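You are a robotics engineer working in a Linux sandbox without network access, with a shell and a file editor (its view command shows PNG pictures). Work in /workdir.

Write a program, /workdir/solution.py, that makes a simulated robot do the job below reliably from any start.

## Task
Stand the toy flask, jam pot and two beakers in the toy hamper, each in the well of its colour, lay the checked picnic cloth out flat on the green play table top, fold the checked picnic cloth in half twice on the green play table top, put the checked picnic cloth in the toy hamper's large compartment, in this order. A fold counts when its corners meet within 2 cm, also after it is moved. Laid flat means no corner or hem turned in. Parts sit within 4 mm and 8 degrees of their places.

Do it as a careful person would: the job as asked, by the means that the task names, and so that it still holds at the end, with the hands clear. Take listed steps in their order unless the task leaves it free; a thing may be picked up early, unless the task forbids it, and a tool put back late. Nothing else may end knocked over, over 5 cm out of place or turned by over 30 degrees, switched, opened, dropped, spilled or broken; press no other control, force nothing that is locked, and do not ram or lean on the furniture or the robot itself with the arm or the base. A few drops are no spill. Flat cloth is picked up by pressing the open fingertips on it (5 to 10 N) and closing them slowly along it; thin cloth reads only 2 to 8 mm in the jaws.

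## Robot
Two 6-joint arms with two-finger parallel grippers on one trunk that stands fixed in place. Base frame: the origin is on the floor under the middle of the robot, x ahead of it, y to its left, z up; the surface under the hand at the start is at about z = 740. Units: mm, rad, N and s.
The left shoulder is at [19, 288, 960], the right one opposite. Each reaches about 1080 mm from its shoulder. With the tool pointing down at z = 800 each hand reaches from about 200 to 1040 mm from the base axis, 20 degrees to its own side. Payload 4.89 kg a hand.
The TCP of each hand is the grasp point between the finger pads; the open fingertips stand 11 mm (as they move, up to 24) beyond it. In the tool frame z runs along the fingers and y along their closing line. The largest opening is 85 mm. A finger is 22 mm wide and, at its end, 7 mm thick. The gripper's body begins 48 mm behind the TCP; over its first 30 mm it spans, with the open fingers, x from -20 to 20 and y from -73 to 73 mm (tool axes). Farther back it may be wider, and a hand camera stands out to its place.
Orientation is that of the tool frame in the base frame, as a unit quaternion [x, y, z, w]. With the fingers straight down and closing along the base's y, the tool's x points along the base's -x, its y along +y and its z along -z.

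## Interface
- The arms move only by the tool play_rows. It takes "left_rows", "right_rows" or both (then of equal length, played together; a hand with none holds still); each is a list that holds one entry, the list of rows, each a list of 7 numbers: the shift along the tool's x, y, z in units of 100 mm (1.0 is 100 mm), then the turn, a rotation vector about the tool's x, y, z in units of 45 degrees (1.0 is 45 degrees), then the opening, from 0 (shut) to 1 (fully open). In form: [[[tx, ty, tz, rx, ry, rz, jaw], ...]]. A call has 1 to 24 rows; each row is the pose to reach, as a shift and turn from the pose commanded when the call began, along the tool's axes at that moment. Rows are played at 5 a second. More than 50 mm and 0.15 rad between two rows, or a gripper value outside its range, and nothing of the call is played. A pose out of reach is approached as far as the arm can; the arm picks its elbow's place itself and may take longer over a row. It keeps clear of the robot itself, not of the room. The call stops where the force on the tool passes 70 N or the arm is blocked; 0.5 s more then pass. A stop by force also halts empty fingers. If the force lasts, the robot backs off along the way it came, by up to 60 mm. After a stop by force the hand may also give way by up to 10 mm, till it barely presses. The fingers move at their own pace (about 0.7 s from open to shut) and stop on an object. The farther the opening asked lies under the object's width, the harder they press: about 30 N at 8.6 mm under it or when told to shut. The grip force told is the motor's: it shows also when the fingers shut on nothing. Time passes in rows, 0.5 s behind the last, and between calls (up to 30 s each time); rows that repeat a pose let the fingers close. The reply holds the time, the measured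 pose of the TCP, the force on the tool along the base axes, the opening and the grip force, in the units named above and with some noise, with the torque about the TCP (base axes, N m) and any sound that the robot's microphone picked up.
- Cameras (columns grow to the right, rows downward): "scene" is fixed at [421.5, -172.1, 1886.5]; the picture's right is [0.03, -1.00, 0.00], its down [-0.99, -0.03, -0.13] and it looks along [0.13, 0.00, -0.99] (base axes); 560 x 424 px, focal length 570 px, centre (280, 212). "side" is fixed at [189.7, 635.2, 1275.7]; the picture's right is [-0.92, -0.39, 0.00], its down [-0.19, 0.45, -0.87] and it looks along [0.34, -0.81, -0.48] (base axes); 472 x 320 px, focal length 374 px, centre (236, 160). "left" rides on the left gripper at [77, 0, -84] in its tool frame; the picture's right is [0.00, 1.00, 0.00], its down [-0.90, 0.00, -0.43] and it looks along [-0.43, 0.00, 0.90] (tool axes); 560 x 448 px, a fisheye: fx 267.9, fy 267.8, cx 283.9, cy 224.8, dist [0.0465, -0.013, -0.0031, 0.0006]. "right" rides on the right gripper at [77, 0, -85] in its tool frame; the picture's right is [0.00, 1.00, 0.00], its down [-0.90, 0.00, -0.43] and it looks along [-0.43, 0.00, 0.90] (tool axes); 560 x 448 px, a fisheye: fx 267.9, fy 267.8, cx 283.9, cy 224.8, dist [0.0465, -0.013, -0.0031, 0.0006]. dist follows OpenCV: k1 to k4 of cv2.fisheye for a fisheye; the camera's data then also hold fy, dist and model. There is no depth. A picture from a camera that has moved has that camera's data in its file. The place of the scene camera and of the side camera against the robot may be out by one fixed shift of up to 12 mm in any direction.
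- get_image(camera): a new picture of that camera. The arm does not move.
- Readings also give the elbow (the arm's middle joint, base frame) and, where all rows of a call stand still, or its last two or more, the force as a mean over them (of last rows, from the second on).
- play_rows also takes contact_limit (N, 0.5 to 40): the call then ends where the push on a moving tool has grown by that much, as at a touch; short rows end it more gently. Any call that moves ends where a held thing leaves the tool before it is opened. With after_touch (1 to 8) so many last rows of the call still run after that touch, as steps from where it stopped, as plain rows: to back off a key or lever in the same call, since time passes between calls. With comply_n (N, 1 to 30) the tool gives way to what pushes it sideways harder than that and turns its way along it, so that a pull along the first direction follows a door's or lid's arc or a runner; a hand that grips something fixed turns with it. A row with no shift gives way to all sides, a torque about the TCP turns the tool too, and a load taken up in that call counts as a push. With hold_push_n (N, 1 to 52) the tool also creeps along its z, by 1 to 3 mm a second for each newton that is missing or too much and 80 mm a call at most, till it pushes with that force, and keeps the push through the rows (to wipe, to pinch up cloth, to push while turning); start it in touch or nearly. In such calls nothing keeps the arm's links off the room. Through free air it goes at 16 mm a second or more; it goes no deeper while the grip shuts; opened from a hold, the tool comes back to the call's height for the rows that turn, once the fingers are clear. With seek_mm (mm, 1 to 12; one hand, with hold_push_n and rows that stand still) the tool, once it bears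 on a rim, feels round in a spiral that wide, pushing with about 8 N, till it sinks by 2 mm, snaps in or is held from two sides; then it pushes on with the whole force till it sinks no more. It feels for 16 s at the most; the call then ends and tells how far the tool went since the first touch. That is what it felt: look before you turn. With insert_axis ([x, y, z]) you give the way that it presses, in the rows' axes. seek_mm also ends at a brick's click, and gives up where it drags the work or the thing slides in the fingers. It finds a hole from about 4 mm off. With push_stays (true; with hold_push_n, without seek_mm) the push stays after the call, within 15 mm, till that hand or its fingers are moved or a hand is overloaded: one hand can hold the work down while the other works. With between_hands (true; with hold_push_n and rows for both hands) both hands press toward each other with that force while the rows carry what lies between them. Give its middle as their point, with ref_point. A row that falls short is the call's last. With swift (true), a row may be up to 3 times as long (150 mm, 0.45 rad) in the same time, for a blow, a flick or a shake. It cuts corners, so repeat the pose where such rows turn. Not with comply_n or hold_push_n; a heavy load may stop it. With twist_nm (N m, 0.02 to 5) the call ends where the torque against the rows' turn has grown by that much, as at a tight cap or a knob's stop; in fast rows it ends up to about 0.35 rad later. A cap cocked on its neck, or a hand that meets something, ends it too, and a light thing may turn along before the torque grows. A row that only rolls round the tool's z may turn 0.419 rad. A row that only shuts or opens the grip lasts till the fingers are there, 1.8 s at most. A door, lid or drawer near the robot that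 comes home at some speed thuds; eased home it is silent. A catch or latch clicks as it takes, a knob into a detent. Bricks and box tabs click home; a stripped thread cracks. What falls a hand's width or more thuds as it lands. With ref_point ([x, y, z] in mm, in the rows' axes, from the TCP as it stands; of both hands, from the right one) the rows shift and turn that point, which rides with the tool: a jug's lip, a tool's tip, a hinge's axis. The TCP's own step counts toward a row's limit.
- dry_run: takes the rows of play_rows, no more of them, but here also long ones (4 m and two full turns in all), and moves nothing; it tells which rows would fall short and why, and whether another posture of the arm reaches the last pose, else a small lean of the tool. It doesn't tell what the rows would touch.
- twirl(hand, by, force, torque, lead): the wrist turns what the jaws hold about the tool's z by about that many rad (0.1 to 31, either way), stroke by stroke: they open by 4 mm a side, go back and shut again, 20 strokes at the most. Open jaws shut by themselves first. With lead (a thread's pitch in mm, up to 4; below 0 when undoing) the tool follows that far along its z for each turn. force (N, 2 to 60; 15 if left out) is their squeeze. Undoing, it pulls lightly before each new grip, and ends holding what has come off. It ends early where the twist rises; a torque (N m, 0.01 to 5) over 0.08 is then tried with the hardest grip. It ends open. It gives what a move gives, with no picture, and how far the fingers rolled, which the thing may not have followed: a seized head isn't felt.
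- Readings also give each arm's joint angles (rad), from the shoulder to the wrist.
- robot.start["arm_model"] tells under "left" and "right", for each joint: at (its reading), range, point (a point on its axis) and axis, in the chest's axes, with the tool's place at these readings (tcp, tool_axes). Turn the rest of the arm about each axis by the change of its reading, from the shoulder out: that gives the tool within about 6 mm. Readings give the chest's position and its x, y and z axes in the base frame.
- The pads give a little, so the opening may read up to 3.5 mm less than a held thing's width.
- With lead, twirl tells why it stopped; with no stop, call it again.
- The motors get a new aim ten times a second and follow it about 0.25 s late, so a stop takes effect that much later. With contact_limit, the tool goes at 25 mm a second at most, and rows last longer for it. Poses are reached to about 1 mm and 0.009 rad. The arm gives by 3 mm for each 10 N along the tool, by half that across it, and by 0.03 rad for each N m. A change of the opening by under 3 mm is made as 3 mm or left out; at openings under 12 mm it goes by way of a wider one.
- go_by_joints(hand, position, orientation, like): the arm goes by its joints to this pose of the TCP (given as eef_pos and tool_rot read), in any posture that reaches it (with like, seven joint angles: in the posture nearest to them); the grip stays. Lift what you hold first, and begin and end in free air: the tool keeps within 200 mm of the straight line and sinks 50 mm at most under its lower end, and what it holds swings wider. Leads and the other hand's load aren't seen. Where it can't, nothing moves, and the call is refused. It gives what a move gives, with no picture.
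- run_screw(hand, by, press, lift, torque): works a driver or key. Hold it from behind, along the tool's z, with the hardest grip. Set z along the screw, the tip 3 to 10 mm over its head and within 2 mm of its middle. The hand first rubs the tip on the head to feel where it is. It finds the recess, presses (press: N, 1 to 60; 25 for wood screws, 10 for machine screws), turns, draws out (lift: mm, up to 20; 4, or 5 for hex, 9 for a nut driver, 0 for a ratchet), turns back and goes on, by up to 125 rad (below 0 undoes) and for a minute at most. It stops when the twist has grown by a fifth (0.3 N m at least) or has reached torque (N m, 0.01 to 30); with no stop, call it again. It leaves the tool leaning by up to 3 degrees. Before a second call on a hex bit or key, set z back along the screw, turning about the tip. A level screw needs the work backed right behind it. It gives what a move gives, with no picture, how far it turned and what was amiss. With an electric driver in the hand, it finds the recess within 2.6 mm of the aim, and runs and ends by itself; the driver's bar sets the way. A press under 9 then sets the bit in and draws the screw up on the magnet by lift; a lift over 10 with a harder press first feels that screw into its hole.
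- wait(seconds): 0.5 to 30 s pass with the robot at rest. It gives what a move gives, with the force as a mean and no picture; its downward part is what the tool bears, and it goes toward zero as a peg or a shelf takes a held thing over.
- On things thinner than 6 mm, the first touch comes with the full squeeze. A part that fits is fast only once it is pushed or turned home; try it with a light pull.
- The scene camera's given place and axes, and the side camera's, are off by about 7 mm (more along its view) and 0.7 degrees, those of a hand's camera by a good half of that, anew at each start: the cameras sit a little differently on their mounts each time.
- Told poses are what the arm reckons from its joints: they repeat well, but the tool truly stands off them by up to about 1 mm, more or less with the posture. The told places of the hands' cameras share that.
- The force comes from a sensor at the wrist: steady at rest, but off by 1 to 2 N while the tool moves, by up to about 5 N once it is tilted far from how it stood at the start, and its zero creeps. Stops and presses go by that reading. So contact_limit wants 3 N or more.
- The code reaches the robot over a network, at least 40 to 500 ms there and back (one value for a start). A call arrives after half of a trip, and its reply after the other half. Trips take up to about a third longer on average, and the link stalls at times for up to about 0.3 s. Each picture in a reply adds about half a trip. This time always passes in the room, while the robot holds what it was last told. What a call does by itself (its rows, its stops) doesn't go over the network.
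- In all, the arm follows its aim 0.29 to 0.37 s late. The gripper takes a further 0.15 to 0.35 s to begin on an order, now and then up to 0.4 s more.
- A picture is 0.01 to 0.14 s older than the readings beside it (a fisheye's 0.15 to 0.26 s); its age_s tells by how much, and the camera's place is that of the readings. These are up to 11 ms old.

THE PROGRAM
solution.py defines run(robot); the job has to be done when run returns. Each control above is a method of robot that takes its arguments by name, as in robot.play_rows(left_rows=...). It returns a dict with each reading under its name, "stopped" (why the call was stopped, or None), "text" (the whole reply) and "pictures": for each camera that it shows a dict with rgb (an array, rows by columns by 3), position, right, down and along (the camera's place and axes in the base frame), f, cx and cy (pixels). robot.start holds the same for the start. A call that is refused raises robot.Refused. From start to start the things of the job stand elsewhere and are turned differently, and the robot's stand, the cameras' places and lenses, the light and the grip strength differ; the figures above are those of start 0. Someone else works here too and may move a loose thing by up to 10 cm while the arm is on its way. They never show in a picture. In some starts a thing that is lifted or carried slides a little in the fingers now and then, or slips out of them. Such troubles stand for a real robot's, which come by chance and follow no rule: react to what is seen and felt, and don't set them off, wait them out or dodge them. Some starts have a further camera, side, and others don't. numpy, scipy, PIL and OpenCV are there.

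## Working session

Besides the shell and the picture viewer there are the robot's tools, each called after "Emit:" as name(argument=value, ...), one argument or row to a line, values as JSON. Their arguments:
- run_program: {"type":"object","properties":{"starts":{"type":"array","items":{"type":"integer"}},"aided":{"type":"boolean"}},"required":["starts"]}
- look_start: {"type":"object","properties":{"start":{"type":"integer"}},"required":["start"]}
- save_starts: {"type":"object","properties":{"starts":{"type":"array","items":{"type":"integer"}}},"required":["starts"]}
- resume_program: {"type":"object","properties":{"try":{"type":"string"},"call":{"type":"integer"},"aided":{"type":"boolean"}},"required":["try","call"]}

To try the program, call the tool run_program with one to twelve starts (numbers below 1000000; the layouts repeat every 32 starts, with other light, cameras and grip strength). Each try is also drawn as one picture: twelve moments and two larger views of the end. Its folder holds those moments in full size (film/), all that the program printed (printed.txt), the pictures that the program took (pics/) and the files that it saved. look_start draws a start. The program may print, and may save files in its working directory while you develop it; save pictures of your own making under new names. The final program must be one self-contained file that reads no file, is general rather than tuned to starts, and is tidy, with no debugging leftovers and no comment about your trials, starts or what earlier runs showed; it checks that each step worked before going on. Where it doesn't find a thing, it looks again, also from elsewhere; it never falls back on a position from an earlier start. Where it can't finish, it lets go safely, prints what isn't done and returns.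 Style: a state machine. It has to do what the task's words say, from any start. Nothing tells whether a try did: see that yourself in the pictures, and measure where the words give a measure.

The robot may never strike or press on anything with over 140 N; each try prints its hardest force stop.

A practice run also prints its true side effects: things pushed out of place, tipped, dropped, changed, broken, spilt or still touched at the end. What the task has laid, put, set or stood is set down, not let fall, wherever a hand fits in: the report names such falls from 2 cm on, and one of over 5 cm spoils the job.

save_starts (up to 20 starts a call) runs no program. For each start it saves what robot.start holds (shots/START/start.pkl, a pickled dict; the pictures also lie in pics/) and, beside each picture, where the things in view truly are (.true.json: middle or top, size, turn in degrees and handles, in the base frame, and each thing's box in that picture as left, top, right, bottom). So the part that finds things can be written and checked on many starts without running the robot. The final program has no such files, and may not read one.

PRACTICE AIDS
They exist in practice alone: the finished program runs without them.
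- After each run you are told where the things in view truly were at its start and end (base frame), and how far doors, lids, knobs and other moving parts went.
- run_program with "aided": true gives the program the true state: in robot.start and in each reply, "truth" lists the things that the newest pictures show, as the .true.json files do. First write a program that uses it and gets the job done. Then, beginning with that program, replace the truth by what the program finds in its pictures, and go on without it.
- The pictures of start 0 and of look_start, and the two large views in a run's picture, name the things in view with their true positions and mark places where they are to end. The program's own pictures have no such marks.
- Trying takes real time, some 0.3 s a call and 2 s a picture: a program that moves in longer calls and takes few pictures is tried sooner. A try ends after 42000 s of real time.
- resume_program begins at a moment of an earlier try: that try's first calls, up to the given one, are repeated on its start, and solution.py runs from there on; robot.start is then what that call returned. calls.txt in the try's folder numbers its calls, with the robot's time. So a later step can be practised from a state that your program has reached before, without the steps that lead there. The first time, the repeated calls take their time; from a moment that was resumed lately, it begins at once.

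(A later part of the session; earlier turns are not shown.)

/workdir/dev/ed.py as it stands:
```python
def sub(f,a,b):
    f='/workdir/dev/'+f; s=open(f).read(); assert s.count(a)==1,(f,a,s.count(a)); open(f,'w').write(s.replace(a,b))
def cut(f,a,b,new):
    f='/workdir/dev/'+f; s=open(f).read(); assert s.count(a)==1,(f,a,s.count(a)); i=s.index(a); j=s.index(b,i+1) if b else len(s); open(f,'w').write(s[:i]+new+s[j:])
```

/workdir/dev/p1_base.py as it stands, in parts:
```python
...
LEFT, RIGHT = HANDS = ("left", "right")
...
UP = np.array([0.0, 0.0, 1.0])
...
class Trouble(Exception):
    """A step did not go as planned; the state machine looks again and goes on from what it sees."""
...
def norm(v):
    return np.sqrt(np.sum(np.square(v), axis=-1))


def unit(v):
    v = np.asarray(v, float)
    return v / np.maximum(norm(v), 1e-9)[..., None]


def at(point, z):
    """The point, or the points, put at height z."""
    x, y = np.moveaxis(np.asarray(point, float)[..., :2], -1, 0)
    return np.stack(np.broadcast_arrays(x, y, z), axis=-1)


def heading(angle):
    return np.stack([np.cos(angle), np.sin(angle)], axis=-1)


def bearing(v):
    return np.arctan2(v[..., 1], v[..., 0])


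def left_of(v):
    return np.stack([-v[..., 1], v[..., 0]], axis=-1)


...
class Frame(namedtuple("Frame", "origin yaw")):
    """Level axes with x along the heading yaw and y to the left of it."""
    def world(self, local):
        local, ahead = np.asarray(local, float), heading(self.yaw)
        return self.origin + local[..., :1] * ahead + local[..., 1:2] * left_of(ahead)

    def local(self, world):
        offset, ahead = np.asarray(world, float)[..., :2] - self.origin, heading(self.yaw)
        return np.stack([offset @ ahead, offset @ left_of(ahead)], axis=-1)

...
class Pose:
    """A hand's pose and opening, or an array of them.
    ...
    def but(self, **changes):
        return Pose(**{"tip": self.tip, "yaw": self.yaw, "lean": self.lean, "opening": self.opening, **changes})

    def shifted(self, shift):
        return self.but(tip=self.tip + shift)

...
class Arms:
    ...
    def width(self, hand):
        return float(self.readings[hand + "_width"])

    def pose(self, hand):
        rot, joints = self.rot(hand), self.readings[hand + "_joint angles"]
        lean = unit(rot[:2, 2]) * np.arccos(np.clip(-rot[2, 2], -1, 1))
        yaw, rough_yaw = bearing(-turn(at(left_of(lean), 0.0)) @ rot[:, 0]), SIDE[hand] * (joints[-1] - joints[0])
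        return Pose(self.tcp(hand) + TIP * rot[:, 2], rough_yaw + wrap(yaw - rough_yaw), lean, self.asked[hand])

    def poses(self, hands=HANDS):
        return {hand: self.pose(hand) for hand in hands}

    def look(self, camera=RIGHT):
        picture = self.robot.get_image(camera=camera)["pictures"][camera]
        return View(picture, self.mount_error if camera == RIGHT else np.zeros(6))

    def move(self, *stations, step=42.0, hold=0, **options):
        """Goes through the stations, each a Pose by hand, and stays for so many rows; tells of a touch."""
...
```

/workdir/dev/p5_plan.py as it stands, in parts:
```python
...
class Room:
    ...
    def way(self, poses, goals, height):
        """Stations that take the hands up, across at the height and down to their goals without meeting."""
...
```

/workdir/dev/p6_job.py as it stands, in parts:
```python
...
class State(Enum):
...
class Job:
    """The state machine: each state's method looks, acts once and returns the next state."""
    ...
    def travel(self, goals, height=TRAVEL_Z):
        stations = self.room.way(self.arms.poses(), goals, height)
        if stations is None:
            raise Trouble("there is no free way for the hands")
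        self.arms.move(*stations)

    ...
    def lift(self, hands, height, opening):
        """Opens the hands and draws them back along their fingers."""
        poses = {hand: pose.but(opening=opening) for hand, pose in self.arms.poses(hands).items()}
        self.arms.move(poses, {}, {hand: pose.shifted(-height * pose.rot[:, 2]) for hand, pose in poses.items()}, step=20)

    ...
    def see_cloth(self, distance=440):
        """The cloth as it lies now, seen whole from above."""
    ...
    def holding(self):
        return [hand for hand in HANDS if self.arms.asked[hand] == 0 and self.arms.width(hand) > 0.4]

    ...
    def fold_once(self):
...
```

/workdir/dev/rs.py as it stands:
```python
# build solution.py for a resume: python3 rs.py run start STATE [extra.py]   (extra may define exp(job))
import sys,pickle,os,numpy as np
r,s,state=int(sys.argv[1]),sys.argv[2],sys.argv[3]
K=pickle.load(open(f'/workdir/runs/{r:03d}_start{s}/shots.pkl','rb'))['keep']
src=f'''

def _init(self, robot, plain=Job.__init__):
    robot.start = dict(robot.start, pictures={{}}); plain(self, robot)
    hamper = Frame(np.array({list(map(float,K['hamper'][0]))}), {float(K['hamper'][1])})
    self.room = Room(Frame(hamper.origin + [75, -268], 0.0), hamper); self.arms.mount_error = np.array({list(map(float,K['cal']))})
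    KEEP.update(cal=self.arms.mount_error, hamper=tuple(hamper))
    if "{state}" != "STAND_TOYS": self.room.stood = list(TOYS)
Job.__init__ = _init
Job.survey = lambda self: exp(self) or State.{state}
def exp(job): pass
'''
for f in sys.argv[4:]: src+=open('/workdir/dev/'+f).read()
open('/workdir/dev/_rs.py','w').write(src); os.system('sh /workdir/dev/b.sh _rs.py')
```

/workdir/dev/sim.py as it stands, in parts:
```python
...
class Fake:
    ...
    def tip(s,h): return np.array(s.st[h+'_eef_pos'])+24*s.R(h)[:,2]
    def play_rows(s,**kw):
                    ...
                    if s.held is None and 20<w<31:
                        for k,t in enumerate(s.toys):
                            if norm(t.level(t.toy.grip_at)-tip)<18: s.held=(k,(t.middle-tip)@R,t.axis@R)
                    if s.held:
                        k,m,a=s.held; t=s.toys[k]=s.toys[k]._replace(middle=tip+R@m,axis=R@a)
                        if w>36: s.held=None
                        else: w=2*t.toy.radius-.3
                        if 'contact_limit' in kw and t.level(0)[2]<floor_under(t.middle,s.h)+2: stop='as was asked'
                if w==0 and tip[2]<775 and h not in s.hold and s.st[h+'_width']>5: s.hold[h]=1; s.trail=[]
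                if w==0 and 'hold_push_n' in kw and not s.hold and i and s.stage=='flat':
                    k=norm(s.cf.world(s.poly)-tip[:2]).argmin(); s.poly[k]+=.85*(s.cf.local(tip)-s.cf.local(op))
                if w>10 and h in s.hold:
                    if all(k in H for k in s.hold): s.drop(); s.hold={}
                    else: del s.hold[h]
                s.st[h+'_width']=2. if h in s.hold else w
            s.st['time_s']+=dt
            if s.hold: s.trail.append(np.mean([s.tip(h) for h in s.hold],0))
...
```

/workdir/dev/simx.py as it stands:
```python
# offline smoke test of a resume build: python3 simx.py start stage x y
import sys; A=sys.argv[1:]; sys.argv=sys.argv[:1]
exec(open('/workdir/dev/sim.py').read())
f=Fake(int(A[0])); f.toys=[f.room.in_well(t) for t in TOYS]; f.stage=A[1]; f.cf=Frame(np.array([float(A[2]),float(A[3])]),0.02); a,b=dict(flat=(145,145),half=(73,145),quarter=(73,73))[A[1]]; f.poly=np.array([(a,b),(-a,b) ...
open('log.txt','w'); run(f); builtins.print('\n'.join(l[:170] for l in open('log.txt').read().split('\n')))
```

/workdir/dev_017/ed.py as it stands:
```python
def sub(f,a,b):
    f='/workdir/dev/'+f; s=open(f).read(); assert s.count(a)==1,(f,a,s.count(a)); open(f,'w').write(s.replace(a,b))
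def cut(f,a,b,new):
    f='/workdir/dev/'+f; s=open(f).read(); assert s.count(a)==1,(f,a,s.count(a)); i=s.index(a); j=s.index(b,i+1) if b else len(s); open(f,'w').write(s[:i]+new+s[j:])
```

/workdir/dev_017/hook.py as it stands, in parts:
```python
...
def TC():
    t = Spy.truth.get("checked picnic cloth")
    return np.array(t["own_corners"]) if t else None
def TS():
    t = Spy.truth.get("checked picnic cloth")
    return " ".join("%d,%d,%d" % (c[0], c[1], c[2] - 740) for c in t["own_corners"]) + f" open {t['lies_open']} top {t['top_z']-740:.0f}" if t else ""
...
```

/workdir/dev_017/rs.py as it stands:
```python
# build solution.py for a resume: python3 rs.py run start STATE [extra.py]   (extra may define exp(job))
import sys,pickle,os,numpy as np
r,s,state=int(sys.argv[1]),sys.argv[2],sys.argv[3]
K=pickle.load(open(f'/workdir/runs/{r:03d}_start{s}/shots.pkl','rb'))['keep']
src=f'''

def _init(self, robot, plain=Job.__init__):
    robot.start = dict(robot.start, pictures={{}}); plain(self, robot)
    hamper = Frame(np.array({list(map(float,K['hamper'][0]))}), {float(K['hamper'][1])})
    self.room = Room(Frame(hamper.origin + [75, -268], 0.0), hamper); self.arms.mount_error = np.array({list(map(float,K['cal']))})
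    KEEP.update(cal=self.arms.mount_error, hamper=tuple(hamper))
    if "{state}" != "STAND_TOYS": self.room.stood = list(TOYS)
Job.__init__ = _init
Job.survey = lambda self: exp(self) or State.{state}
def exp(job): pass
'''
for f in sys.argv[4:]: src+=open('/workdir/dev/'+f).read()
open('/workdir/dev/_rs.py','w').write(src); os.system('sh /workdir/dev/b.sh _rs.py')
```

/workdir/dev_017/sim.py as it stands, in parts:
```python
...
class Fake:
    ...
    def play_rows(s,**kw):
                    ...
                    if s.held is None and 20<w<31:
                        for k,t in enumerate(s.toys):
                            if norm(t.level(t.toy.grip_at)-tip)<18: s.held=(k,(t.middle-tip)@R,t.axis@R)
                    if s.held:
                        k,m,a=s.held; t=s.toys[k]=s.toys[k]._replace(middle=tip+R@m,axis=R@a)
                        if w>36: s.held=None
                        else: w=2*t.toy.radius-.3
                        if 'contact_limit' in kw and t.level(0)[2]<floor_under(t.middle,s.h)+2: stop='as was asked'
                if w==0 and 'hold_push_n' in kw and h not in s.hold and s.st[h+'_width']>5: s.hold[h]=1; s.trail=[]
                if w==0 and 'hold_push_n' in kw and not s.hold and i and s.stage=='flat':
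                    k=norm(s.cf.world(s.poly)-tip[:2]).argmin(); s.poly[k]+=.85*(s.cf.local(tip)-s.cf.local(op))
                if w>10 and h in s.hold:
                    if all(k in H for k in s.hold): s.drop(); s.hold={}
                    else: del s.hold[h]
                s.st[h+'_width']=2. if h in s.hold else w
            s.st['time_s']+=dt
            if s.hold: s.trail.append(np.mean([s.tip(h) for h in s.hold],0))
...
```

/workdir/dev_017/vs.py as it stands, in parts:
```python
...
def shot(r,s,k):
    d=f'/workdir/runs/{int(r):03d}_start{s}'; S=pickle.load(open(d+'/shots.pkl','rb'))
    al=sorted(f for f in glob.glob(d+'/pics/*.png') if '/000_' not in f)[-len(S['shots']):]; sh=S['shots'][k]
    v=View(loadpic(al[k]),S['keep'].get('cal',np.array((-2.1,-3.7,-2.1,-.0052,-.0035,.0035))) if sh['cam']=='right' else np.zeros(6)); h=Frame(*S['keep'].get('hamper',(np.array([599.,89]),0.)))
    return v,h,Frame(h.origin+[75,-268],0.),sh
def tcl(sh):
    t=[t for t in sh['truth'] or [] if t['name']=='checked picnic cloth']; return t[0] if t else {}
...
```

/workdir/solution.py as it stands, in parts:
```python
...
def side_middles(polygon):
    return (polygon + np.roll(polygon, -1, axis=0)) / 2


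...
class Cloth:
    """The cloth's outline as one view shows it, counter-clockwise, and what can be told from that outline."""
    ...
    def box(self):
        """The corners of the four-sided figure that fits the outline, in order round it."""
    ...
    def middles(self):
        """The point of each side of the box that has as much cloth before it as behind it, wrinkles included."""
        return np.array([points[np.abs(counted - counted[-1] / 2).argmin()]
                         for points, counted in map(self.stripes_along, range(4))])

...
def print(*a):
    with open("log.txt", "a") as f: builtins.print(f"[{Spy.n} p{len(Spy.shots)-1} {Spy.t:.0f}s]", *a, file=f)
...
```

```bash
cd /workdir/dev && python3 - <<'EOF'
from ed import *
sub('sim.py',"if w==0 and 'hold_push_n' in kw and h not in s.hold and s.st[h+'_width']>5:","if w==0 and tip[2]<775 and h not in s.hold and s.st[h+'_width']>5:")
EOF
python3 simx.py 30 flat 613 -312 | tail -32; rmdir /tmp/v_x3a_*
```

```text
[0 p-1 0s] == SURVEY
[0 p-1 0s] VARIANT 0 03:09:44 /tmp/s9632
[2 p0 4s] SEE  share 1.05 True [297. 296. 297. 296.] unev 2.4
[2 p0 4s] plan cost 0.5 swing -0.0 lead 0 [ 693.6 -306.1] yaws [-1.5, -1.5] end leans [0.0, 0.0]
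[4 p1 9s] moved? 0 0
[6 p1 18s] pinched [2.0, 2.0]
[11 p2 35s] SEE  share 0.53 True [296. 149. 294. 150.] unev 1.9
[16 p4 47s] pinched [2.0]
[22 p6 58s] opened [(11.0, 0.0)]
[29 p9 71s] pinched [2.0]
[35 p11 81s] opened [(10.6, 0.0)]
[42 p14 94s] pinched [2.0]
[48 p16 105s] opened [(12.0, 0.0)]
[53 p18 115s] 
[55 p19 121s] 
[56 p19 123s] END 03:09:53
[57 p19 126s] real 8
```

Emit:
resume_program(
  try="017_start30",
  call=118,
  aided=true,
)

```text
start 30: the program ran to its end; ended at 285 s after 12 calls; force stops 0; side effects: picnic cloth on the floor; picture: runs/023_start30/film.png
truly, at the start (base frame, mm): toy flask middle [469.0, -226.0, 781.0], turned -65.0 degrees; toy beaker middle [624.0, -231.0, 765.0], turned 148.0 degrees; toy beaker middle [553.0, -190.0, 765.0], turned 81.0 degrees; toy jam pot middle [724.0, -240.0, 764.0], turned -108.0 degrees; checked picnic cloth middle [539.0, -430.0, 761.0], its own corners [[464.0, -455.0, 741.0], [431.0, -377.0, 741.0], [480.0, -404.0, 782.0], [643.0, -490.0, 742.0]], 22% lying open; green play table top top [675.0, -285.0, 740.0], turned 90.0 degrees; toy hamper's large compartment top [632.0, -17.0, 744.0], turned 90.0 degrees; toy hamper middle [600.0, -17.0, 755.0], turned -90.0 degrees
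truly, at the end (base frame, mm): toy flask middle [503.0, 55.0, 785.0], turned -70.0 degrees; toy beaker middle [503.0, 7.0, 769.0], turned 150.0 degrees; toy beaker middle [503.0, -41.0, 769.0], turned 70.0 degrees; toy jam pot middle [502.0, -89.0, 768.0], turned -115.0 degrees; checked picnic cloth middle [453.0, -362.0, 16.0], its own corners [[456.0, -429.0, 1.0], [454.0, -473.0, 1.0], [560.0, -327.0, 1.0], [470.0, -290.0, 1.0]], 23% lying open; green play table top top [675.0, -285.0, 740.0], turned 90.0 degrees; toy hamper's large compartment top [631.0, -17.0, 744.0], turned 90.0 degrees; small yellow t-shirt middle [527.0, 470.0, 762.0], its own corners (two of the hem, then the upper outer ends) [[476.0, 447.0, 743.0], [531.0, 476.0, 742.0], [559.0, 408.0, 741.0], [483.0, 585.0, 741.0]], the middle of its top edge [572.0, 505.0, 742.0], 22% lying open
```

Emit:
resume_program(
  try="017_start30",
  call=118,
  aided=true,
)

```text
start 30: the program ran to its end; ended at 279 s after 12 calls; force stops 0; side effects: none; picture: runs/024_start30/film.png
truly, at the start (base frame, mm): toy flask middle [469.0, -226.0, 781.0], turned -65.0 degrees; toy beaker middle [624.0, -231.0, 765.0], turned 148.0 degrees; toy beaker middle [553.0, -190.0, 765.0], turned 81.0 degrees; toy jam pot middle [724.0, -240.0, 764.0], turned -108.0 degrees; checked picnic cloth middle [539.0, -430.0, 761.0], its own corners [[464.0, -455.0, 741.0], [431.0, -377.0, 741.0], [480.0, -404.0, 782.0], [643.0, -490.0, 742.0]], 22% lying open; green play table top top [675.0, -285.0, 740.0], turned 90.0 degrees; toy hamper's large compartment top [632.0, -17.0, 744.0], turned 90.0 degrees; toy hamper middle [600.0, -17.0, 755.0], turned -90.0 degrees
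truly, at the end (base frame, mm): toy flask middle [503.0, 55.0, 785.0], turned -70.0 degrees; toy beaker middle [503.0, 7.0, 769.0], turned 150.0 degrees; toy beaker middle [503.0, -41.0, 769.0], turned 70.0 degrees; toy jam pot middle [502.0, -89.0, 768.0], turned -115.0 degrees; checked picnic cloth middle [447.0, -405.0, 702.0], its own corners [[454.0, -465.0, 581.0], [555.0, -454.0, 741.0], [489.0, -249.0, 741.0], [422.0, -402.0, 566.0]], 32% lying open; green play table top top [675.0, -285.0, 740.0], turned 90.0 degrees; toy hamper's large compartment top [631.0, -17.0, 744.0], turned 90.0 degrees; small yellow t-shirt middle [527.0, 470.0, 762.0], its own corners (two of the hem, then the upper outer ends) [[476.0, 447.0, 743.0], [531.0, 476.0, 742.0], [559.0, 408.0, 741.0], [483.0, 585.0, 741.0]], the middle of its top edge [572.0, 505.0, 742.0], 22% lying open
```

```bash
cd /workdir; for r in 023 024; do cut -c1-250 runs/${r}_start30/log.txt; done; ls /tmp | grep v_
```

```text
[0 p-1 236s] == SURVEY
[0 p-1 236s] VARIANT 0 03:11:29 /workdir/runs/023_start30
[2 p0 238s] SEE 752,-465,1 764,-172,1 470,-158,1 466,-452,1 open 0.98 top 8 share 1.03 True [288. 293. 297. 298.] unev 4.1
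[2 p0 238s] plan cost 0.5 swing 0.0 lead 0 [ 693.6 -306.1] yaws [-1.6, -1.6] end leans [0.0, 0.0]
[4 p1 248s] moved? 0 0
[6 p1 265s] pinched [0.0, 2.0]
[7 p1 269s] While trying to find the table and the hamper: the cloth has slipped out of the jaws
[12 p1 285s] Not done: find the table and the hamper; stand the toys in their wells; lay the cloth out flat; draw the cloth's sides taut; fold the cloth in half; fold the cloth in half again; put the cloth in the hamper; make sure that the hamper is 
[12 p1 285s] real 417
[0 p-1 236s] == SURVEY
[0 p-1 236s] VARIANT 1 03:19:37 /workdir/runs/024_start30
[2 p0 238s] SEE 752,-465,1 764,-172,1 470,-158,1 466,-452,1 open 0.98 top 8 share 1.03 True [288. 293. 296. 298.] unev 4.3
[2 p0 238s] plan cost 0.5 swing 0.0 lead 0 [ 693.6 -306.1] yaws [-1.6, -1.6] end leans [0.0, 0.0]
[4 p1 248s] moved? 0 0
[6 p1 259s] pinched [0.0, 2.0]
[7 p1 264s] While trying to find the table and the hamper: the cloth has slipped out of the jaws
[12 p1 279s] Not done: find the table and the hamper; stand the toys in their wells; lay the cloth out flat; draw the cloth's sides taut; fold the cloth in half; fold the cloth in half again; put the cloth in the hamper; make sure that the hamper is 
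[12 p1 279s] real 348
v_x3a_0
v_x3a_1
```

```bash
cd /workdir; rmdir /tmp/v_x3a_*; cat runs/023_start30/calls.txt | tail -14 | cut -c1-260; ls runs/023_start30 runs/023_start30/film runs/023_start30/pics; grep -h pinched runs/021*/log.txt runs/022*/log.txt; cat dev/vs.py dev/crop.py dev/ld.py
```

```text
117 235.6 s play_rows
118 235.7 s get_image
119 237.8 s play_rows
120 237.9 s get_image
121 247.8 s play_rows
122 247.9 s get_image
123 256.9 s play_rows
124 264.6 s play_rows
125 269.4 s play_rows
126 274.9 s play_rows
127 276.5 s play_rows
128 278.9 s play_rows
129 283.6 s play_rows
130 285.1 s play_rows
runs/023_start30:
calls.txt
film
film.png
log.txt
pics
printed.txt
shots.pkl
solution.py

runs/023_start30/film:
00_236s.png
01_236s.png
02_257s.png
03_257s.png
04_257s.png
05_257s.png
06_275s.png
07_275s.png
08_275s.png
09_275s.png
10_285s.png
11_285s.png

runs/023_start30/pics:
148_right.json
148_right.png
150_right.json
150_right.png
152_right.json
152_right.png
[6 p1 263s] pinched [2.0, 2.0]
[6 p1 264s] pinched [2.0, 2.4]
# survey pictures with perception overlay: python3 vs.py ncols scale half run:start:idx,...
import sys,os; os.system('rm -f /workdir/dev/m.png')
from vc import *
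def shot(r,s,k):
    d=f'/workdir/runs/{int(r):03d}_start{s}'; S=pickle.load(open(d+'/shots.pkl','rb'))
    al=sorted(f for f in glob.glob(d+'/pics/*.png') if '/000_' not in f)[-len(S['shots']):]; sh=S['shots'][k]
    v=View(loadpic(al[k]),S['keep'].get('cal',np.array((-2.1,-3.7,-2.1,-.0052,-.0035,.0035))) if sh['cam']=='right' else np.zeros(6)); h=Frame(*S['keep'].get('hamper',(np.array([599.,89]),0.)))
    return v,h,Frame(h.origin+[75,-268],0.),sh
def tcl(sh):
    t=[t for t in sh['truth'] or [] if t['name']=='checked picnic cloth']; return t[0] if t else {}
if __name__=='__main__':
    ims=[]
    for a in sys.argv[4:]:
        r,s,ks=a.split(':')
        for k in ks.split(','):
            v,h,table,sh=shot(r,s,int(k)); c=Cloth(v,table,h); t=tcl(sh)
            ims.append(draw(v,table,c,int(sys.argv[3]),t.get('own_corners'),f"{s}:p{k} {t.get('lies_open','')} a{c.share:.2f}"))
    mont(ims,int(sys.argv[1]),'/workdir/dev/m.png',float(sys.argv[2]))
# python3 crop.py ncols scale x0 y0 x1 y1 run:start:idx,...
import os; os.system('rm -f /workdir/dev/m.png')
import sys,glob,cv2
from mont import mont
nc=int(sys.argv[1]); sc=float(sys.argv[2]); x0,y0,x1,y1=map(int,sys.argv[3:7]); ims=[]
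for a in sys.argv[7:]:
    r,s,ks=a.split(':')
    al=sorted(f for f in glob.glob(f'/workdir/runs/{int(r):03d}_start{s}/pics/*.png') if '/000_' not in f)
    for k in [k for k in ks.split(',') if not k.isdigit() or int(k)<len(al)]:
        im=cv2.imread(al[int(k)])[y0:y1,x0:x1,::-1].copy(); cv2.putText(im,f'{s}:p{k}',(3,14),0,.5,(255,255,0),2); ims.append(im)
mont(ims,nc,'/workdir/dev/m.png',sc)
# loaders for saved runs
from vs import *
np.set_printoptions(precision=1,suppress=True,linewidth=200,legacy="1.25")
def toolpose(s,v,cam='right'):
    st=pickle.load(open(f'/workdir/shots/{s}/start.pkl','rb')); p=st['pictures'][cam]
    ax=lambda p:np.column_stack([p[n] for n in('right','down','along')])
    R0=Rotation.from_quat(st[cam+'_tool_rot']).as_matrix(); M=R0.T@ax(p); m=R0.T@(np.array(p['position'])-st[cam+'_eef_pos'])
    R=ax(v.picture)@M.T; return v.picture['position']-R@m,R
TN=('toy flask','toy beaker','toy jam pot')
```

View /workdir/runs/023_start30/film.png

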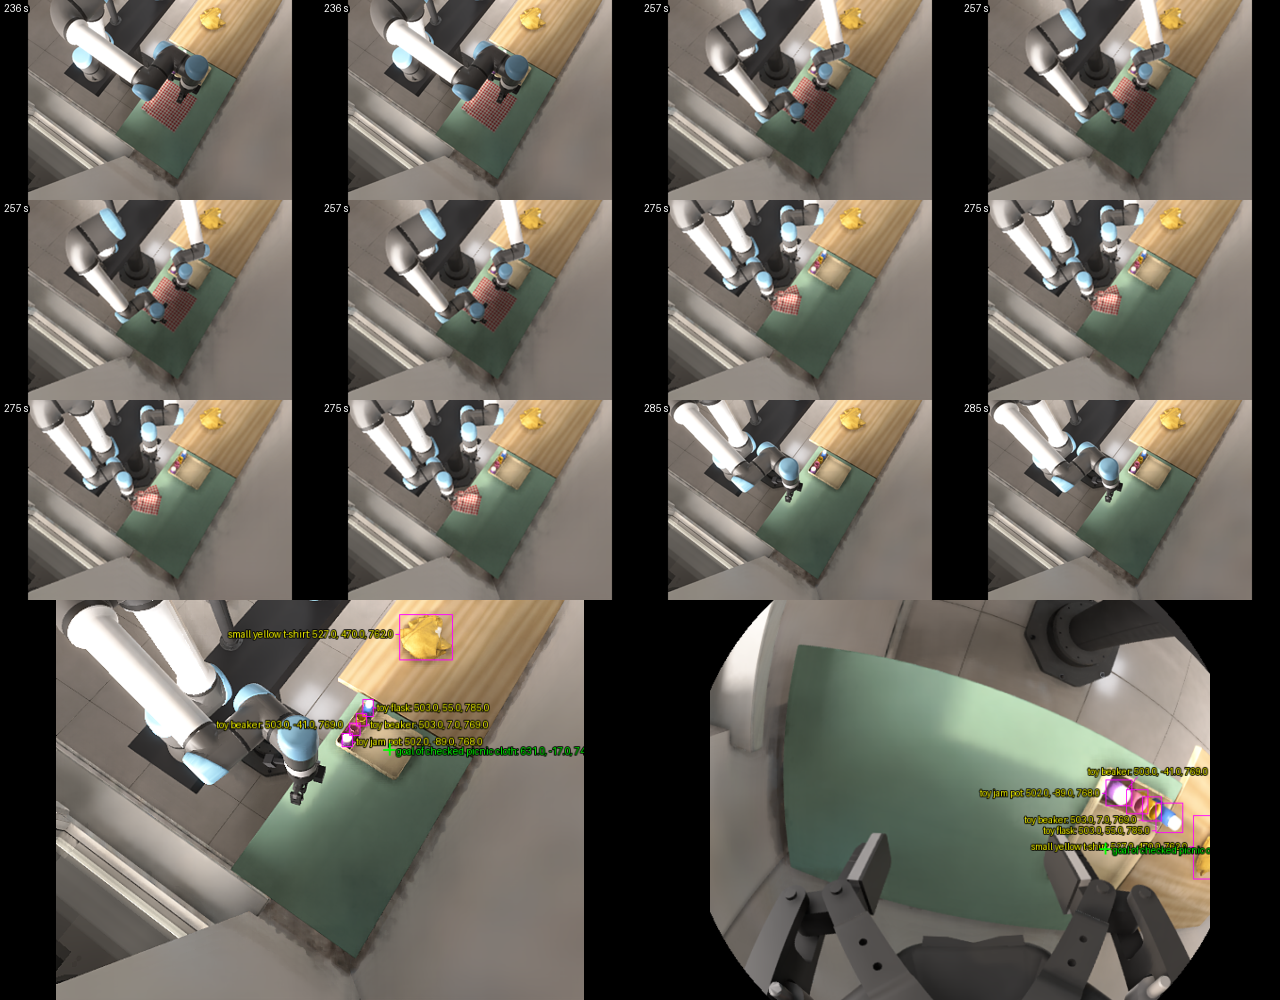

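```bash
cd /workdir/dev && cat vc.py && cat > a13.py <<'EOF'
from ld import *
for r in (21,22,23,24):
    v,h,table,sh=shot(r,30,0); c=Cloth(v,table,h); t=np.array(tcl(sh)['own_corners'])
    print(r,'box',c.box.round().tolist(),'\n  truth',t[:,:2].tolist(),'\n  geo',side_middles(c.box).round(1).tolist(),'\n  mid',c.middles.round(1).tolist())
EOF
python3 a13.py; grep -n "def fold_grips" -A12 ../runs/022_start30/solution.py; python3 vs.py 1 1.6 200 23:30:0
```

```text
# view cloth perception: python3 vc.py ncols scale files...
import sys,glob,pickle,time,json
src=''.join(open('/workdir/dev/'+f).read() for f in ('p1_base.py','p2_vision.py','p3_toys.py','p4_cloth.py')); exec(src)
from geo import loadpic; from mont import mont
def draw(view,table,c,half=230,tc=None,tag=''):
    g=Map(Frame(c.centre,0.),(half,half),1.,742)
    im=np.clip(view.sample([view.rgb],g.points)[0],0,255).astype(np.uint8)[::-1,::-1].copy()
    px=lambda p:tuple(int(round(v)) for v in (2*half-g.cells(p))[::-1])
    for p in c.outline[::3]: cv2.circle(im,px(p),0,(0,0,255),-1)
    for k in c.corners:
        cv2.circle(im,px(k.point),2,(0,0,0),-1)
        cv2.putText(im,'%d/%.1f'%(np.degrees(k.angle),k.sureness),px(k.point-unit(k.sides[0]+k.sides[1])*20+[0,30]),0,.45,(0,0,160),1)
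    if tc is not None:
        for i,p in enumerate(tc): cv2.circle(im,px(p),4,(255,0,255),1); cv2.putText(im,str(i),px(np.array(p[:2])+[4,-4]),0,.5,(255,0,255),2)
    cv2.putText(im,tag,(4,16),0,.55,(255,255,0),2)
    return im
if __name__=='__main__':
    ims=[]
    for f in sys.argv[3:]:
        s=int(f.split('_start')[1].split('/')[0]) if '_start' in f else int(f.split('shots/')[1].split('/')[0])
        T=json.load(open(f'/workdir/shots/{s%32}/pics/000_scene.true.json'))['things']
        table=Frame(np.array([t for t in T if 'table top' in t['name']][0]['top'][:2]),0.)
        tc=[t for t in T if t['name']=='checked picnic cloth']; tc=tc[0]['own_corners'] if tc and ('000_' in f or '001_' in f) else None
        v=View(loadpic(f)); t=time.time(); c=Cloth(v,table); print(s,int(c.area),c.whole,round(time.time()-t,2),end='; ')
        if c.area: ims.append(draw(v,table,c,170,tc,str(s)))
    mont(ims,int(sys.argv[1]),'/workdir/dev/m.png',float(sys.argv[2]))
21 box [[465.0, -453.0], [753.0, -463.0], [765.0, -171.0], [468.0, -155.0]] 
  truth [[752.0, -465.0], [764.0, -172.0], [470.0, -158.0], [466.0, -452.0]] 
  geo [[608.9, -458.2], [758.6, -317.1], [616.5, -162.9], [466.8, -304.0]] 
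  mid [[603.1, -458.0], [758.8, -313.5], [613.8, -162.7], [466.9, -300.9]]
22 box [[465.0, -453.0], [753.0, -463.0], [765.0, -171.0], [468.0, -155.0]] 
  truth [[752.0, -465.0], [764.0, -172.0], [470.0, -158.0], [466.0, -452.0]] 
  geo [[608.9, -458.2], [758.6, -317.1], [616.5, -162.9], [466.8, -304.0]] 
  mid [[603.1, -458.0], [758.8, -313.5], [613.8, -162.7], [466.9, -300.9]]
23 box [[465.0, -453.0], [753.0, -463.0], [765.0, -170.0], [468.0, -155.0]] 
  truth [[752.0, -465.0], [764.0, -172.0], [470.0, -158.0], [466.0, -452.0]] 
  geo [[609.2, -458.2], [758.8, -316.8], [616.5, -162.8], [466.9, -304.2]] 
  mid [[603.4, -457.9], [758.9, -312.5], [613.8, -162.7], [467.0, -300.4]]
24 box [[465.0, -453.0], [753.0, -463.0], [765.0, -171.0], [469.0, -155.0]] 
  truth [[752.0, -465.0], [764.0, -172.0], [470.0, -158.0], [466.0, -452.0]] 
  geo [[609.2, -458.3], [759.0, -317.0], [616.7, -162.8], [466.9, -304.1]] 
  mid [[603.1, -458.1], [759.2, -312.6], [614.0, -162.6], [467.0, -301.0]]
1620:    def fold_grips(self, cloth, side, opening):
1621-        """Ways to pinch the middles of that side and of the one that faces it, each with its frame on the fold."""
1622-        for (left, right), way in product(permutations(side_middles(cloth.box)[side::2]), (1, -1)):
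1623-            start, sites = Frame((left + right) / 2, bearing(way * left_of(left - right))), {}
1624-            for hand, point in zip(HANDS, (left, right)):
1625-                loose = norm(left - right) < 0.75 * CLOTH_SIDE and (point - start.origin) @ heading(self.lead) < 0
1626-                spot = point + (21 if loose else 14) * unit(start.origin - point)
1627-                sites[hand] = [Site(at(spot, TABLE_Z + 6), start.yaw, 0.0, 3.0 if loose else 0.7)]
1628-            yield self.room.grips(sites, opening), start
1629-
1630-    def fold(self, plan):
1631-        """Lifts the cloth by its middle line, so that its halves hang together, and lays it."""
1632-        self.carry(plan.carry, 22)
```

View /workdir/dev/m.png

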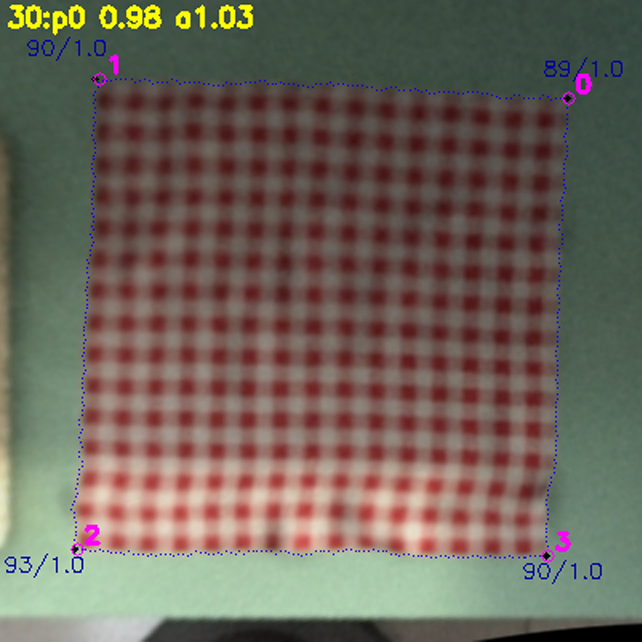

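```bash
cd /workdir; for r in 018 019 020 021 022; do echo "-- $r"; grep -E "pinched|SEE|hung" runs/${r}_start30/log.txt | cut -c1-170 | head -9; done; for s in 0 9 30 15 20 8 5; do echo "-- 017 $s"; awk '/FOLD_ONCE/{f=1} f' runs/017_start$s/log.txt | grep -E "pinched|SEE|==" | cut -c1-150 | head -9; done
```

```text
-- 018
[2 p0 238s] SEE 752,-465,1 764,-172,1 470,-158,1 466,-452,1 open 0.98 top 8 share 1.03 True [287. 294. 297. 297.] unev 3.8
[6 p1 258s] pinched [2.4, 2.0] [('l', 2.4, 2.2, 0.0, 0.0), ('r', 2.0, 3.6, 0.0, 0.0)]
[8 p2 263s]   hung 386,-457,25 389,-163,16 384,-154,16 378,-446,23 open 0.08 top 164
[15 p5 276s] SEE 575,-462,1 561,-166,1 561,-159,2 567,-452,1 open 0.51 top 20 share 0.54 True [302. 151. 299. 149.] unev 8.4
[19 p6 299s] pinched [10.0, 4.0] [('l', 10.0, 1.9, 0.0, 0.2), ('r', 3.6, 6.3, 0.4, 0.2)]
[22 p7 306s]   hung 374,-252,-32 381,-253,-26 385,-161,19 385,-154,34 open 0.09 top 167
[40 p18 330s] SEE 524,-249,1 527,-253,1 579,-153,1 590,-149,1 open 0.31 top 28 share 0.33 True [199. 192. 199. 192.] unev 52.8
[51 p23 348s] SEE 587,-226,1 593,-233,1 740,-188,1 717,-174,1 open 0.26 top 48 share 0.30 True [171. 210. 171. 210.] unev 63.6
[54 p23 359s] pinched [0.0] [('r', 0.0, 5.3, 0.0, 0)]
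-- 019
[2 p0 238s] SEE 752,-465,1 764,-172,1 470,-158,1 466,-452,1 open 0.98 top 8 share 1.03 True [288. 293. 297. 298.] unev 4.2
[6 p1 258s] pinched [2.4, 2.0] [('l', 2.4, 1.2, 0.0, 0.0), ('r', 2.0, 2.5, 0.0, 0.0)]
[8 p2 263s]   hung 395,-454,19 390,-162,17 385,-156,17 378,-448,25 open 0.09 top 166
[15 p5 277s] SEE 570,-459,1 561,-165,1 560,-160,2 568,-452,1 open 0.52 top 15 share 0.53 True [299. 148. 296. 149.] unev 6.3
[37 p13 330s] SEE 576,-402,1 537,-282,1 532,-278,1 575,-393,2 open 0.29 top 38 share 0.29 True [137. 168. 193. 146.] unev 24.1
[40 p14 335s] SEE 576,-402,1 537,-282,1 532,-278,1 575,-393,2 open 0.29 top 38 share 0.29 True [137. 170. 193. 144.] unev 26.6
[43 p15 340s] SEE 576,-402,1 537,-282,1 532,-278,1 575,-393,2 open 0.29 top 38 share 0.29 True [137. 165. 192. 146.] unev 21.7
[46 p16 345s] SEE 576,-402,1 537,-282,1 532,-278,1 575,-393,2 open 0.29 top 38 share 0.29 True [138. 167. 192. 145.] unev 25.0
-- 020
[2 p0 238s] SEE 752,-465,1 764,-172,1 470,-158,1 466,-452,1 open 0.98 top 8 share 1.03 True [288. 293. 296. 298.] unev 4.3
[6 p1 260s] pinched [2.4, 2.8] [('l', 2.4, 2.3, 0.0), ('r', 2.8, 2.6, 0.0)]
[8 p2 265s]   hung 393,-461,36 380,-169,17 378,-159,19 369,-450,28 open 0.12 top 165
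[12 p3 277s] SEE 580,-460,1 559,-167,1 561,-152,1 570,-448,2 open 0.51 top 17 share 0.53 True [304. 143. 299. 153.] unev 9.0
[16 p4 297s] pinched [4.0] [('r', 1.6, 9.4, 0.5)]
[22 p4 313s] pinched [2.4] [('r', 2.4, 7.8, 0.5)]
[28 p4 328s] pinched [2.8] [('r', 2.8, 8.3, 0.5)]
[31 p4 338s] pinched [2.8] [('l', 2.8, 4.2, 0.0)]
[37 p4 354s] pinched [2.8] [('l', 2.8, 2.7, 0.0)]
-- 021
[2 p0 238s] SEE 752,-465,1 764,-172,1 470,-158,1 466,-452,1 open 0.98 top 8 share 1.03 True [288. 293. 297. 298.] unev 4.2
[6 p1 263s] pinched [2.0, 2.0]
[8 p2 268s]   hung 396,-456,18 386,-163,15 384,-157,16 389,-452,20 open 0.1 top 162
[12 p3 281s] SEE 560,-456,1 563,-160,1 562,-156,2 561,-452,2 open 0.5 top 8 share 0.53 True [147. 296. 150. 300.] unev 4.5
[15 p4 286s] SEE 560,-456,1 563,-160,1 562,-156,2 561,-452,2 open 0.5 top 8 share 0.54 True [148. 296. 150. 301.] unev 3.6
[18 p5 291s] SEE 560,-456,1 563,-160,1 562,-156,2 561,-452,2 open 0.5 top 8 share 0.53 True [301. 147. 296. 150.] unev 4.3
[21 p6 296s] SEE 560,-456,1 563,-160,1 562,-156,2 561,-452,2 open 0.5 top 8 share 0.53 True [301. 147. 295. 150.] unev 4.6
[24 p7 301s] SEE 560,-456,1 563,-160,1 562,-156,2 561,-452,2 open 0.5 top 8 share 0.53 True [300. 147. 295. 150.] unev 4.0
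-- 022
[2 p0 238s] SEE 752,-465,1 764,-172,1 470,-158,1 466,-452,1 open 0.98 top 8 share 1.03 True [288. 293. 297. 298.] unev 4.2
[6 p1 264s] pinched [2.0, 2.4]
[8 p2 269s]   hung 395,-465,38 382,-173,16 377,-159,17 361,-451,28 open 0.11 top 167
[12 p3 281s] SEE 578,-464,1 563,-169,1 561,-158,1 568,-451,2 open 0.5 top 19 share 0.52 True [143. 298. 154. 301.] unev 31.3
-- 017 0
[114 p36 256s] == FOLD_ONCE
[117 p37 271s] == FOLD_ONCE
[119 p38 274s] SEE 438,-349,1 459,-58,1 747,-69,2 733,-359,2 open 0.98 top 8 share 1.02 True [294. 292. 287. 297.] unev 5.1
[122 p39 288s] == FOLD_ONCE
[124 p40 290s] SEE 438,-349,1 459,-58,1 747,-69,2 733,-359,2 open 0.98 top 8 share 1.02 True [294. 291. 287. 296.] unev 4.6
-- 017 9
[121 p38 270s] == FOLD_ONCE
[124 p39 282s] == FOLD_ONCE
[126 p40 284s] SEE 855,-383,1 563,-401,1 560,-103,2 838,-98,5 open 0.96 top 12 share 1.01 True [299. 295. 285. 286.] unev 6.3
[129 p41 298s] == FOLD_ONCE
[131 p42 300s] SEE 855,-383,1 563,-401,1 560,-103,2 838,-98,5 open 0.96 top 12 share 1.01 True [299. 295. 284. 286.] unev 6.2
-- 017 30
[118 p39 236s] == FOLD_ONCE
[122 p40 257s] pinched [3.2, 2.4] [('l', 2.8, 2.2, 0.0, 0.0), ('r', 2.4, 3.1, 0.0, 0.0)]
[126 p41 268s] == FOLD_TWICE
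[128 p42 272s] SEE 666,-462,1 691,-172,1 689,-168,1 651,-460,1 open 0.48 top 28 share 0.50 True [138. 294. 148. 299.] unev 10.7
[132 p43 295s] pinched [2.8, 4.0] [('l', 2.8, 2.6, 0.0, 0.3), ('r', 4.0, 8.6, 0.4, 0.3)]
[136 p44 309s] == PACK
[140 p46 316s] SEE 676,-292,1 679,-290,2 684,-289,1 681,-276,1 open 0.25 top 21 share 0.27 True [153. 151. 150. 150.] unev 9.4
[144 p47 334s] pinched [4.0, 10.0] [('l', 4.0, 2.6, 0.0, 0.0), ('r', 10.0, 3.9, 0.0, 0.0)]
[152 p49 352s] == CHECK
-- 017 15
[125 p36 274s] == FOLD_ONCE
[129 p37 300s] pinched [2.4, 2.4] [('l', 2.4, 3.6, 0.1, 0.1), ('r', 2.4, 2.2, 0.1, 0.1)]
[134 p38 313s] == FOLD_TWICE
[136 p39 318s] SEE 837,-111,1 839,-115,1 839,-403,6 777,-343,1 open 0.49 top 15 share 0.52 True [148. 294. 147. 298.] unev 11.3
[140 p40 338s] pinched [2.9, 3.6] [('l', 2.9, 4.1, 0.3, 0.3), ('r', 3.6, 4.2, 0.2, 0.3)]
[145 p41 352s] == PACK
[149 p43 359s] SEE 837,-258,1 821,-271,1 797,-267,1 820,-246,1 open 0.27 top 33 share 0.27 True [143. 150. 158. 155.] unev 10.6
[149 p43 359s] == LAY_FLAT
[153 p44 369s] pinched [1.9] [('r', 1.9, 4.4, 0.0, 0.3)]
-- 017 20
[125 p36 289s] == FOLD_ONCE
[129 p37 309s] pinched [2.7, 11.6] [('l', 2.0, 1.5, 0.0, 0.0), ('r', 11.6, 1.5, 0.0, 0.0)]
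[133 p38 320s] == FOLD_TWICE
[135 p39 324s] SEE 746,-62,1 749,-60,1 752,-353,3 731,-356,1 open 0.5 top 15 share 0.53 True [151. 297. 145. 298.] unev 4.7
[139 p40 349s] pinched [2.7, 4.1] [('l', 2.4, 2.8, 0.1, 0.3), ('r', 3.7, 5.8, 0.3, 0.3)]
[143 p41 361s] == PACK
[147 p43 369s] SEE 751,-204,1 748,-206,1 726,-201,1 747,-174,1 open 0.27 top 22 share 0.29 True [145. 155. 169. 155.] unev 19.6
[147 p43 369s] == LAY_FLAT
[150 p43 385s] pinched [4.8] [('r', 4.1, 4.4, 0.0, 0.1)]
-- 017 8
[182 p52 431s] == FOLD_ONCE
[186 p53 450s] pinched [2.4, 2.0] [('l', 2.4, 1.6, 0.0, 0.0), ('r', 2.0, 3.0, 0.0, 0.0)]
[190 p54 461s] == FOLD_TWICE
[192 p55 465s] SEE 681,-58,4 681,-62,5 683,-355,11 652,-339,1 open 0.49 top 14 share 0.53 True [294. 150. 303. 147.] unev 4.5
[197 p56 481s] == FOLD_TWICE
[199 p57 484s] SEE 681,-58,4 681,-62,5 683,-355,11 652,-339,1 open 0.49 top 13 share 0.54 True [151. 305. 147. 294.] unev 4.7
[203 p58 505s] pinched [3.2, 2.8] [('l', 3.2, 3.4, 0.1, 0.3), ('r', 2.4, 7.1, 0.3, 0.3)]
[207 p59 518s] == PACK
[211 p61 525s] SEE 702,-150,5 676,-185,1 631,-204,1 681,-160,6 open 0.28 top 29 share 0.30 True [153. 181. 153. 147.] unev 28.5
-- 017 5
[176 p51 445s] == FOLD_ONCE
[180 p52 460s] pinched [10.7, 10.7] [('l', 10.7, 2.8, 0.0, 0.0), ('r', 10.7, 3.0, 0.0, 0.0)]
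[184 p53 471s] == FOLD_TWICE
[186 p54 476s] SEE 743,-181,7 734,-157,3 735,-451,1 749,-446,1 open 0.5 top 16 share 0.53 True [302. 148. 293. 147.] unev 9.0
[190 p55 496s] pinched [2.7, 4.0] [('l', 2.7, 2.8, 0.1, 0.3), ('r', 3.1, 5.7, 0.3, 0.3)]
[195 p56 511s] == PACK
[199 p58 519s] SEE 749,-269,16 749,-282,6 722,-298,3 732,-298,4 open 0.26 top 31 share 0.28 True [149. 156. 164. 152.] unev 13.4
[199 p58 519s] == LAY_FLAT
```

```bash
cd /workdir/dev
cat > x4.py <<'EOF'

def LR(job, tag, cams=("right",)):
    for cam in cams: job.arms.look(cam)
    c = TC()
    if c is None: return
    print(" ", tag, TS(), "len %d %d" % (norm(c[0] - c[1]), norm(c[3] - c[2])), [(round(job.arms.pose(h).tip[2] - 740, 1), job.arms.width(h), job.arms.readings[h + "_contact_force"]) for h in cams if h in HANDS])
def squeeze(job, hands, jaws, push):
    now = job.arms.poses(hands); job.arms.move(*({h: now[h].but(opening=float(j)) for h in now} for j in jaws), hold_push_n=push)
def finish(job, hands, rise=3):
    up = {h: p.shifted(rise * UP) for h, p in job.arms.poses(hands).items()}
    job.arms.move(up, *({h: p.but(opening=j) for h, p in up.items()} for j in [0.0] * 3))
def exp(job):
    arms = job.arms
    cloth = job.see_cloth(); cloth.middles[:, 0] += 2.7
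    def pinch(poses):
        squeeze(job, HANDS, [60] * 4 + [54, 48], 5); LR(job, "48", HANDS)
        squeeze(job, HANDS, [42, 36], 5); LR(job, "36", HANDS)
        squeeze(job, HANDS, [30, 24, 18], 5); LR(job, "18", HANDS)
        finish(job, HANDS); LR(job, "shut", HANDS)
        if len(job.holding()) < 2: raise Trouble("miss")
    grips = job.fold_grips; job.fold_grips = lambda c, s, o: grips(c, s, 60.0); job.pinch = pinch
    job.fold_once(); cloth = job.see_cloth()
    def frame(row):
        c = TC()[:, :2] if TC() is not None else cloth.box[np.argsort(cloth.box[:, 0])[[0, 1, 1, 0]]]
        one, other = sorted((c[[0, 3]].mean(axis=0), c[[1, 2]].mean(axis=0)), key=lambda p: p[1]); u = unit(other - one)
        return Frame({6: (one + other) / 2, 2: one + 49 * u, 10: other - 49 * u}[row], bearing(-left_of(u)))
    first = True
    for row, opening, push, lean in ((10, 60.0, 3, 0), (10, 60.0, 12, 0), (2, 60.0, 6, 0.35), (2, 76.0, 6, 0)):
        f = frame(row); P = {RIGHT: Pose(at(f.world((16 + 20 * lean, 0)), 746 + 11 * lean), f.yaw, lean * heading(f.yaw), opening)}
        job.travel(P, 845 if first else 762); first = False
        squeeze(job, P, [opening] * 4 + list(opening - np.array([6, 12, 18, 24])), push); LR(job, "row %d w %d push %d lean %.1f" % (row, opening, push, lean))
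        squeeze(job, P, list(opening - np.array([16, 8, 0, -4])), push); LR(job, "reopened"); job.lift(P, 12, opening + 4)
    f = frame(6); depth = max(f.local(cloth.outline[np.abs(f.local(cloth.outline)[:, 1]) < 25])[:, 0]); print("depth", depth)
    P = {RIGHT: Pose(at(f.world((min(depth, 147) - 22, 0)), 751), f.yaw + np.pi, -0.35 * heading(f.yaw), 60.0), LEFT: Pose(at(f.world((-10, 0)), 775), f.yaw, (0.2, 0), 60.0)}
    if job.room.way(arms.poses(), P, 845) is None: P[RIGHT] = P[RIGHT].but(yaw=f.yaw, lean=-0.45 * heading(f.yaw)); print("yaw0")
    job.travel(P); squeeze(job, [RIGHT], [60] * 4 + [54, 48, 42, 36, 30, 24, 18], 5); LR(job, "spine 18", HANDS); finish(job, [RIGHT]); LR(job, "shut", HANDS)
    p = arms.pose(RIGHT)
    for rise in (25, 50, 75):
        arms.move({RIGHT: p.shifted(rise * UP)}, step=12); LR(job, "rise %d" % rise, ("left", "side"))
    return State.DONE
Job.MOST_VISITS[State.SURVEY] = 1
Job.let_go = lambda self: None
EOF
python3 rs.py 17 30 DONE x4.py && python3 simx.py 30 flat 613 -312
```

```text
[0 p-1 0s] == SURVEY
[2 p0 4s] SEE  share 1.05 True [297. 296. 297. 296.] unev 2.4
[2 p0 4s] plan cost 0.5 swing -0.0 lead 0 [ 693.6 -306.1] yaws [-1.5, -1.5] end leans [0.0, 0.0]
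[4 p1 9s] moved? 0 0
[21 p10 44s] SEE  share 0.53 True [296. 149. 294. 150.] unev 1.9
[45 p18 109s] depth 150.97390811746138
[45 p18 109s] yaw0
[62 p28 129s] real 6
```

Emit:
resume_program(
  try="017_start30",
  call=118,
  aided=true,
)

```text
start 30: the program ran to its end; ended at 295 s after 34 calls; force stops 0; side effects: none; picture: runs/025_start30/film.png
truly, at the start (base frame, mm): toy flask middle [469.0, -226.0, 781.0], turned -65.0 degrees; toy beaker middle [624.0, -231.0, 765.0], turned 148.0 degrees; toy beaker middle [553.0, -190.0, 765.0], turned 81.0 degrees; toy jam pot middle [724.0, -240.0, 764.0], turned -108.0 degrees; checked picnic cloth middle [539.0, -430.0, 761.0], its own corners [[464.0, -455.0, 741.0], [431.0, -377.0, 741.0], [480.0, -404.0, 782.0], [643.0, -490.0, 742.0]], 22% lying open; green play table top top [675.0, -285.0, 740.0], turned 90.0 degrees; toy hamper's large compartment top [632.0, -17.0, 744.0], turned 90.0 degrees; toy hamper middle [600.0, -17.0, 755.0], turned -90.0 degrees
truly, at the end (base frame, mm): toy flask middle [503.0, 55.0, 785.0], turned -70.0 degrees; toy beaker middle [503.0, 7.0, 769.0], turned 150.0 degrees; toy beaker middle [503.0, -41.0, 769.0], turned 70.0 degrees; toy jam pot middle [502.0, -89.0, 768.0], turned -115.0 degrees; checked picnic cloth middle [638.0, -304.0, 743.0], its own corners [[570.0, -453.0, 741.0], [562.0, -172.0, 742.0], [579.0, -155.0, 741.0], [571.0, -440.0, 742.0]], 49% lying open; green play table top top [675.0, -285.0, 740.0], turned 90.0 degrees; toy hamper's large compartment top [631.0, -17.0, 744.0], turned 90.0 degrees; toy hamper middle [600.0, -17.0, 755.0], turned -90.0 degrees; small yellow t-shirt middle [527.0, 470.0, 762.0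], its own corners (two of the hem, then the upper outer ends) [[476.0, 447.0, 743.0], [531.0, 476.0, 742.0], [559.0, 408.0, 741.0], [483.0, 585.0, 741.0]], the middle of its top edge [572.0, 505.0, 742.0], 22% lying open
```

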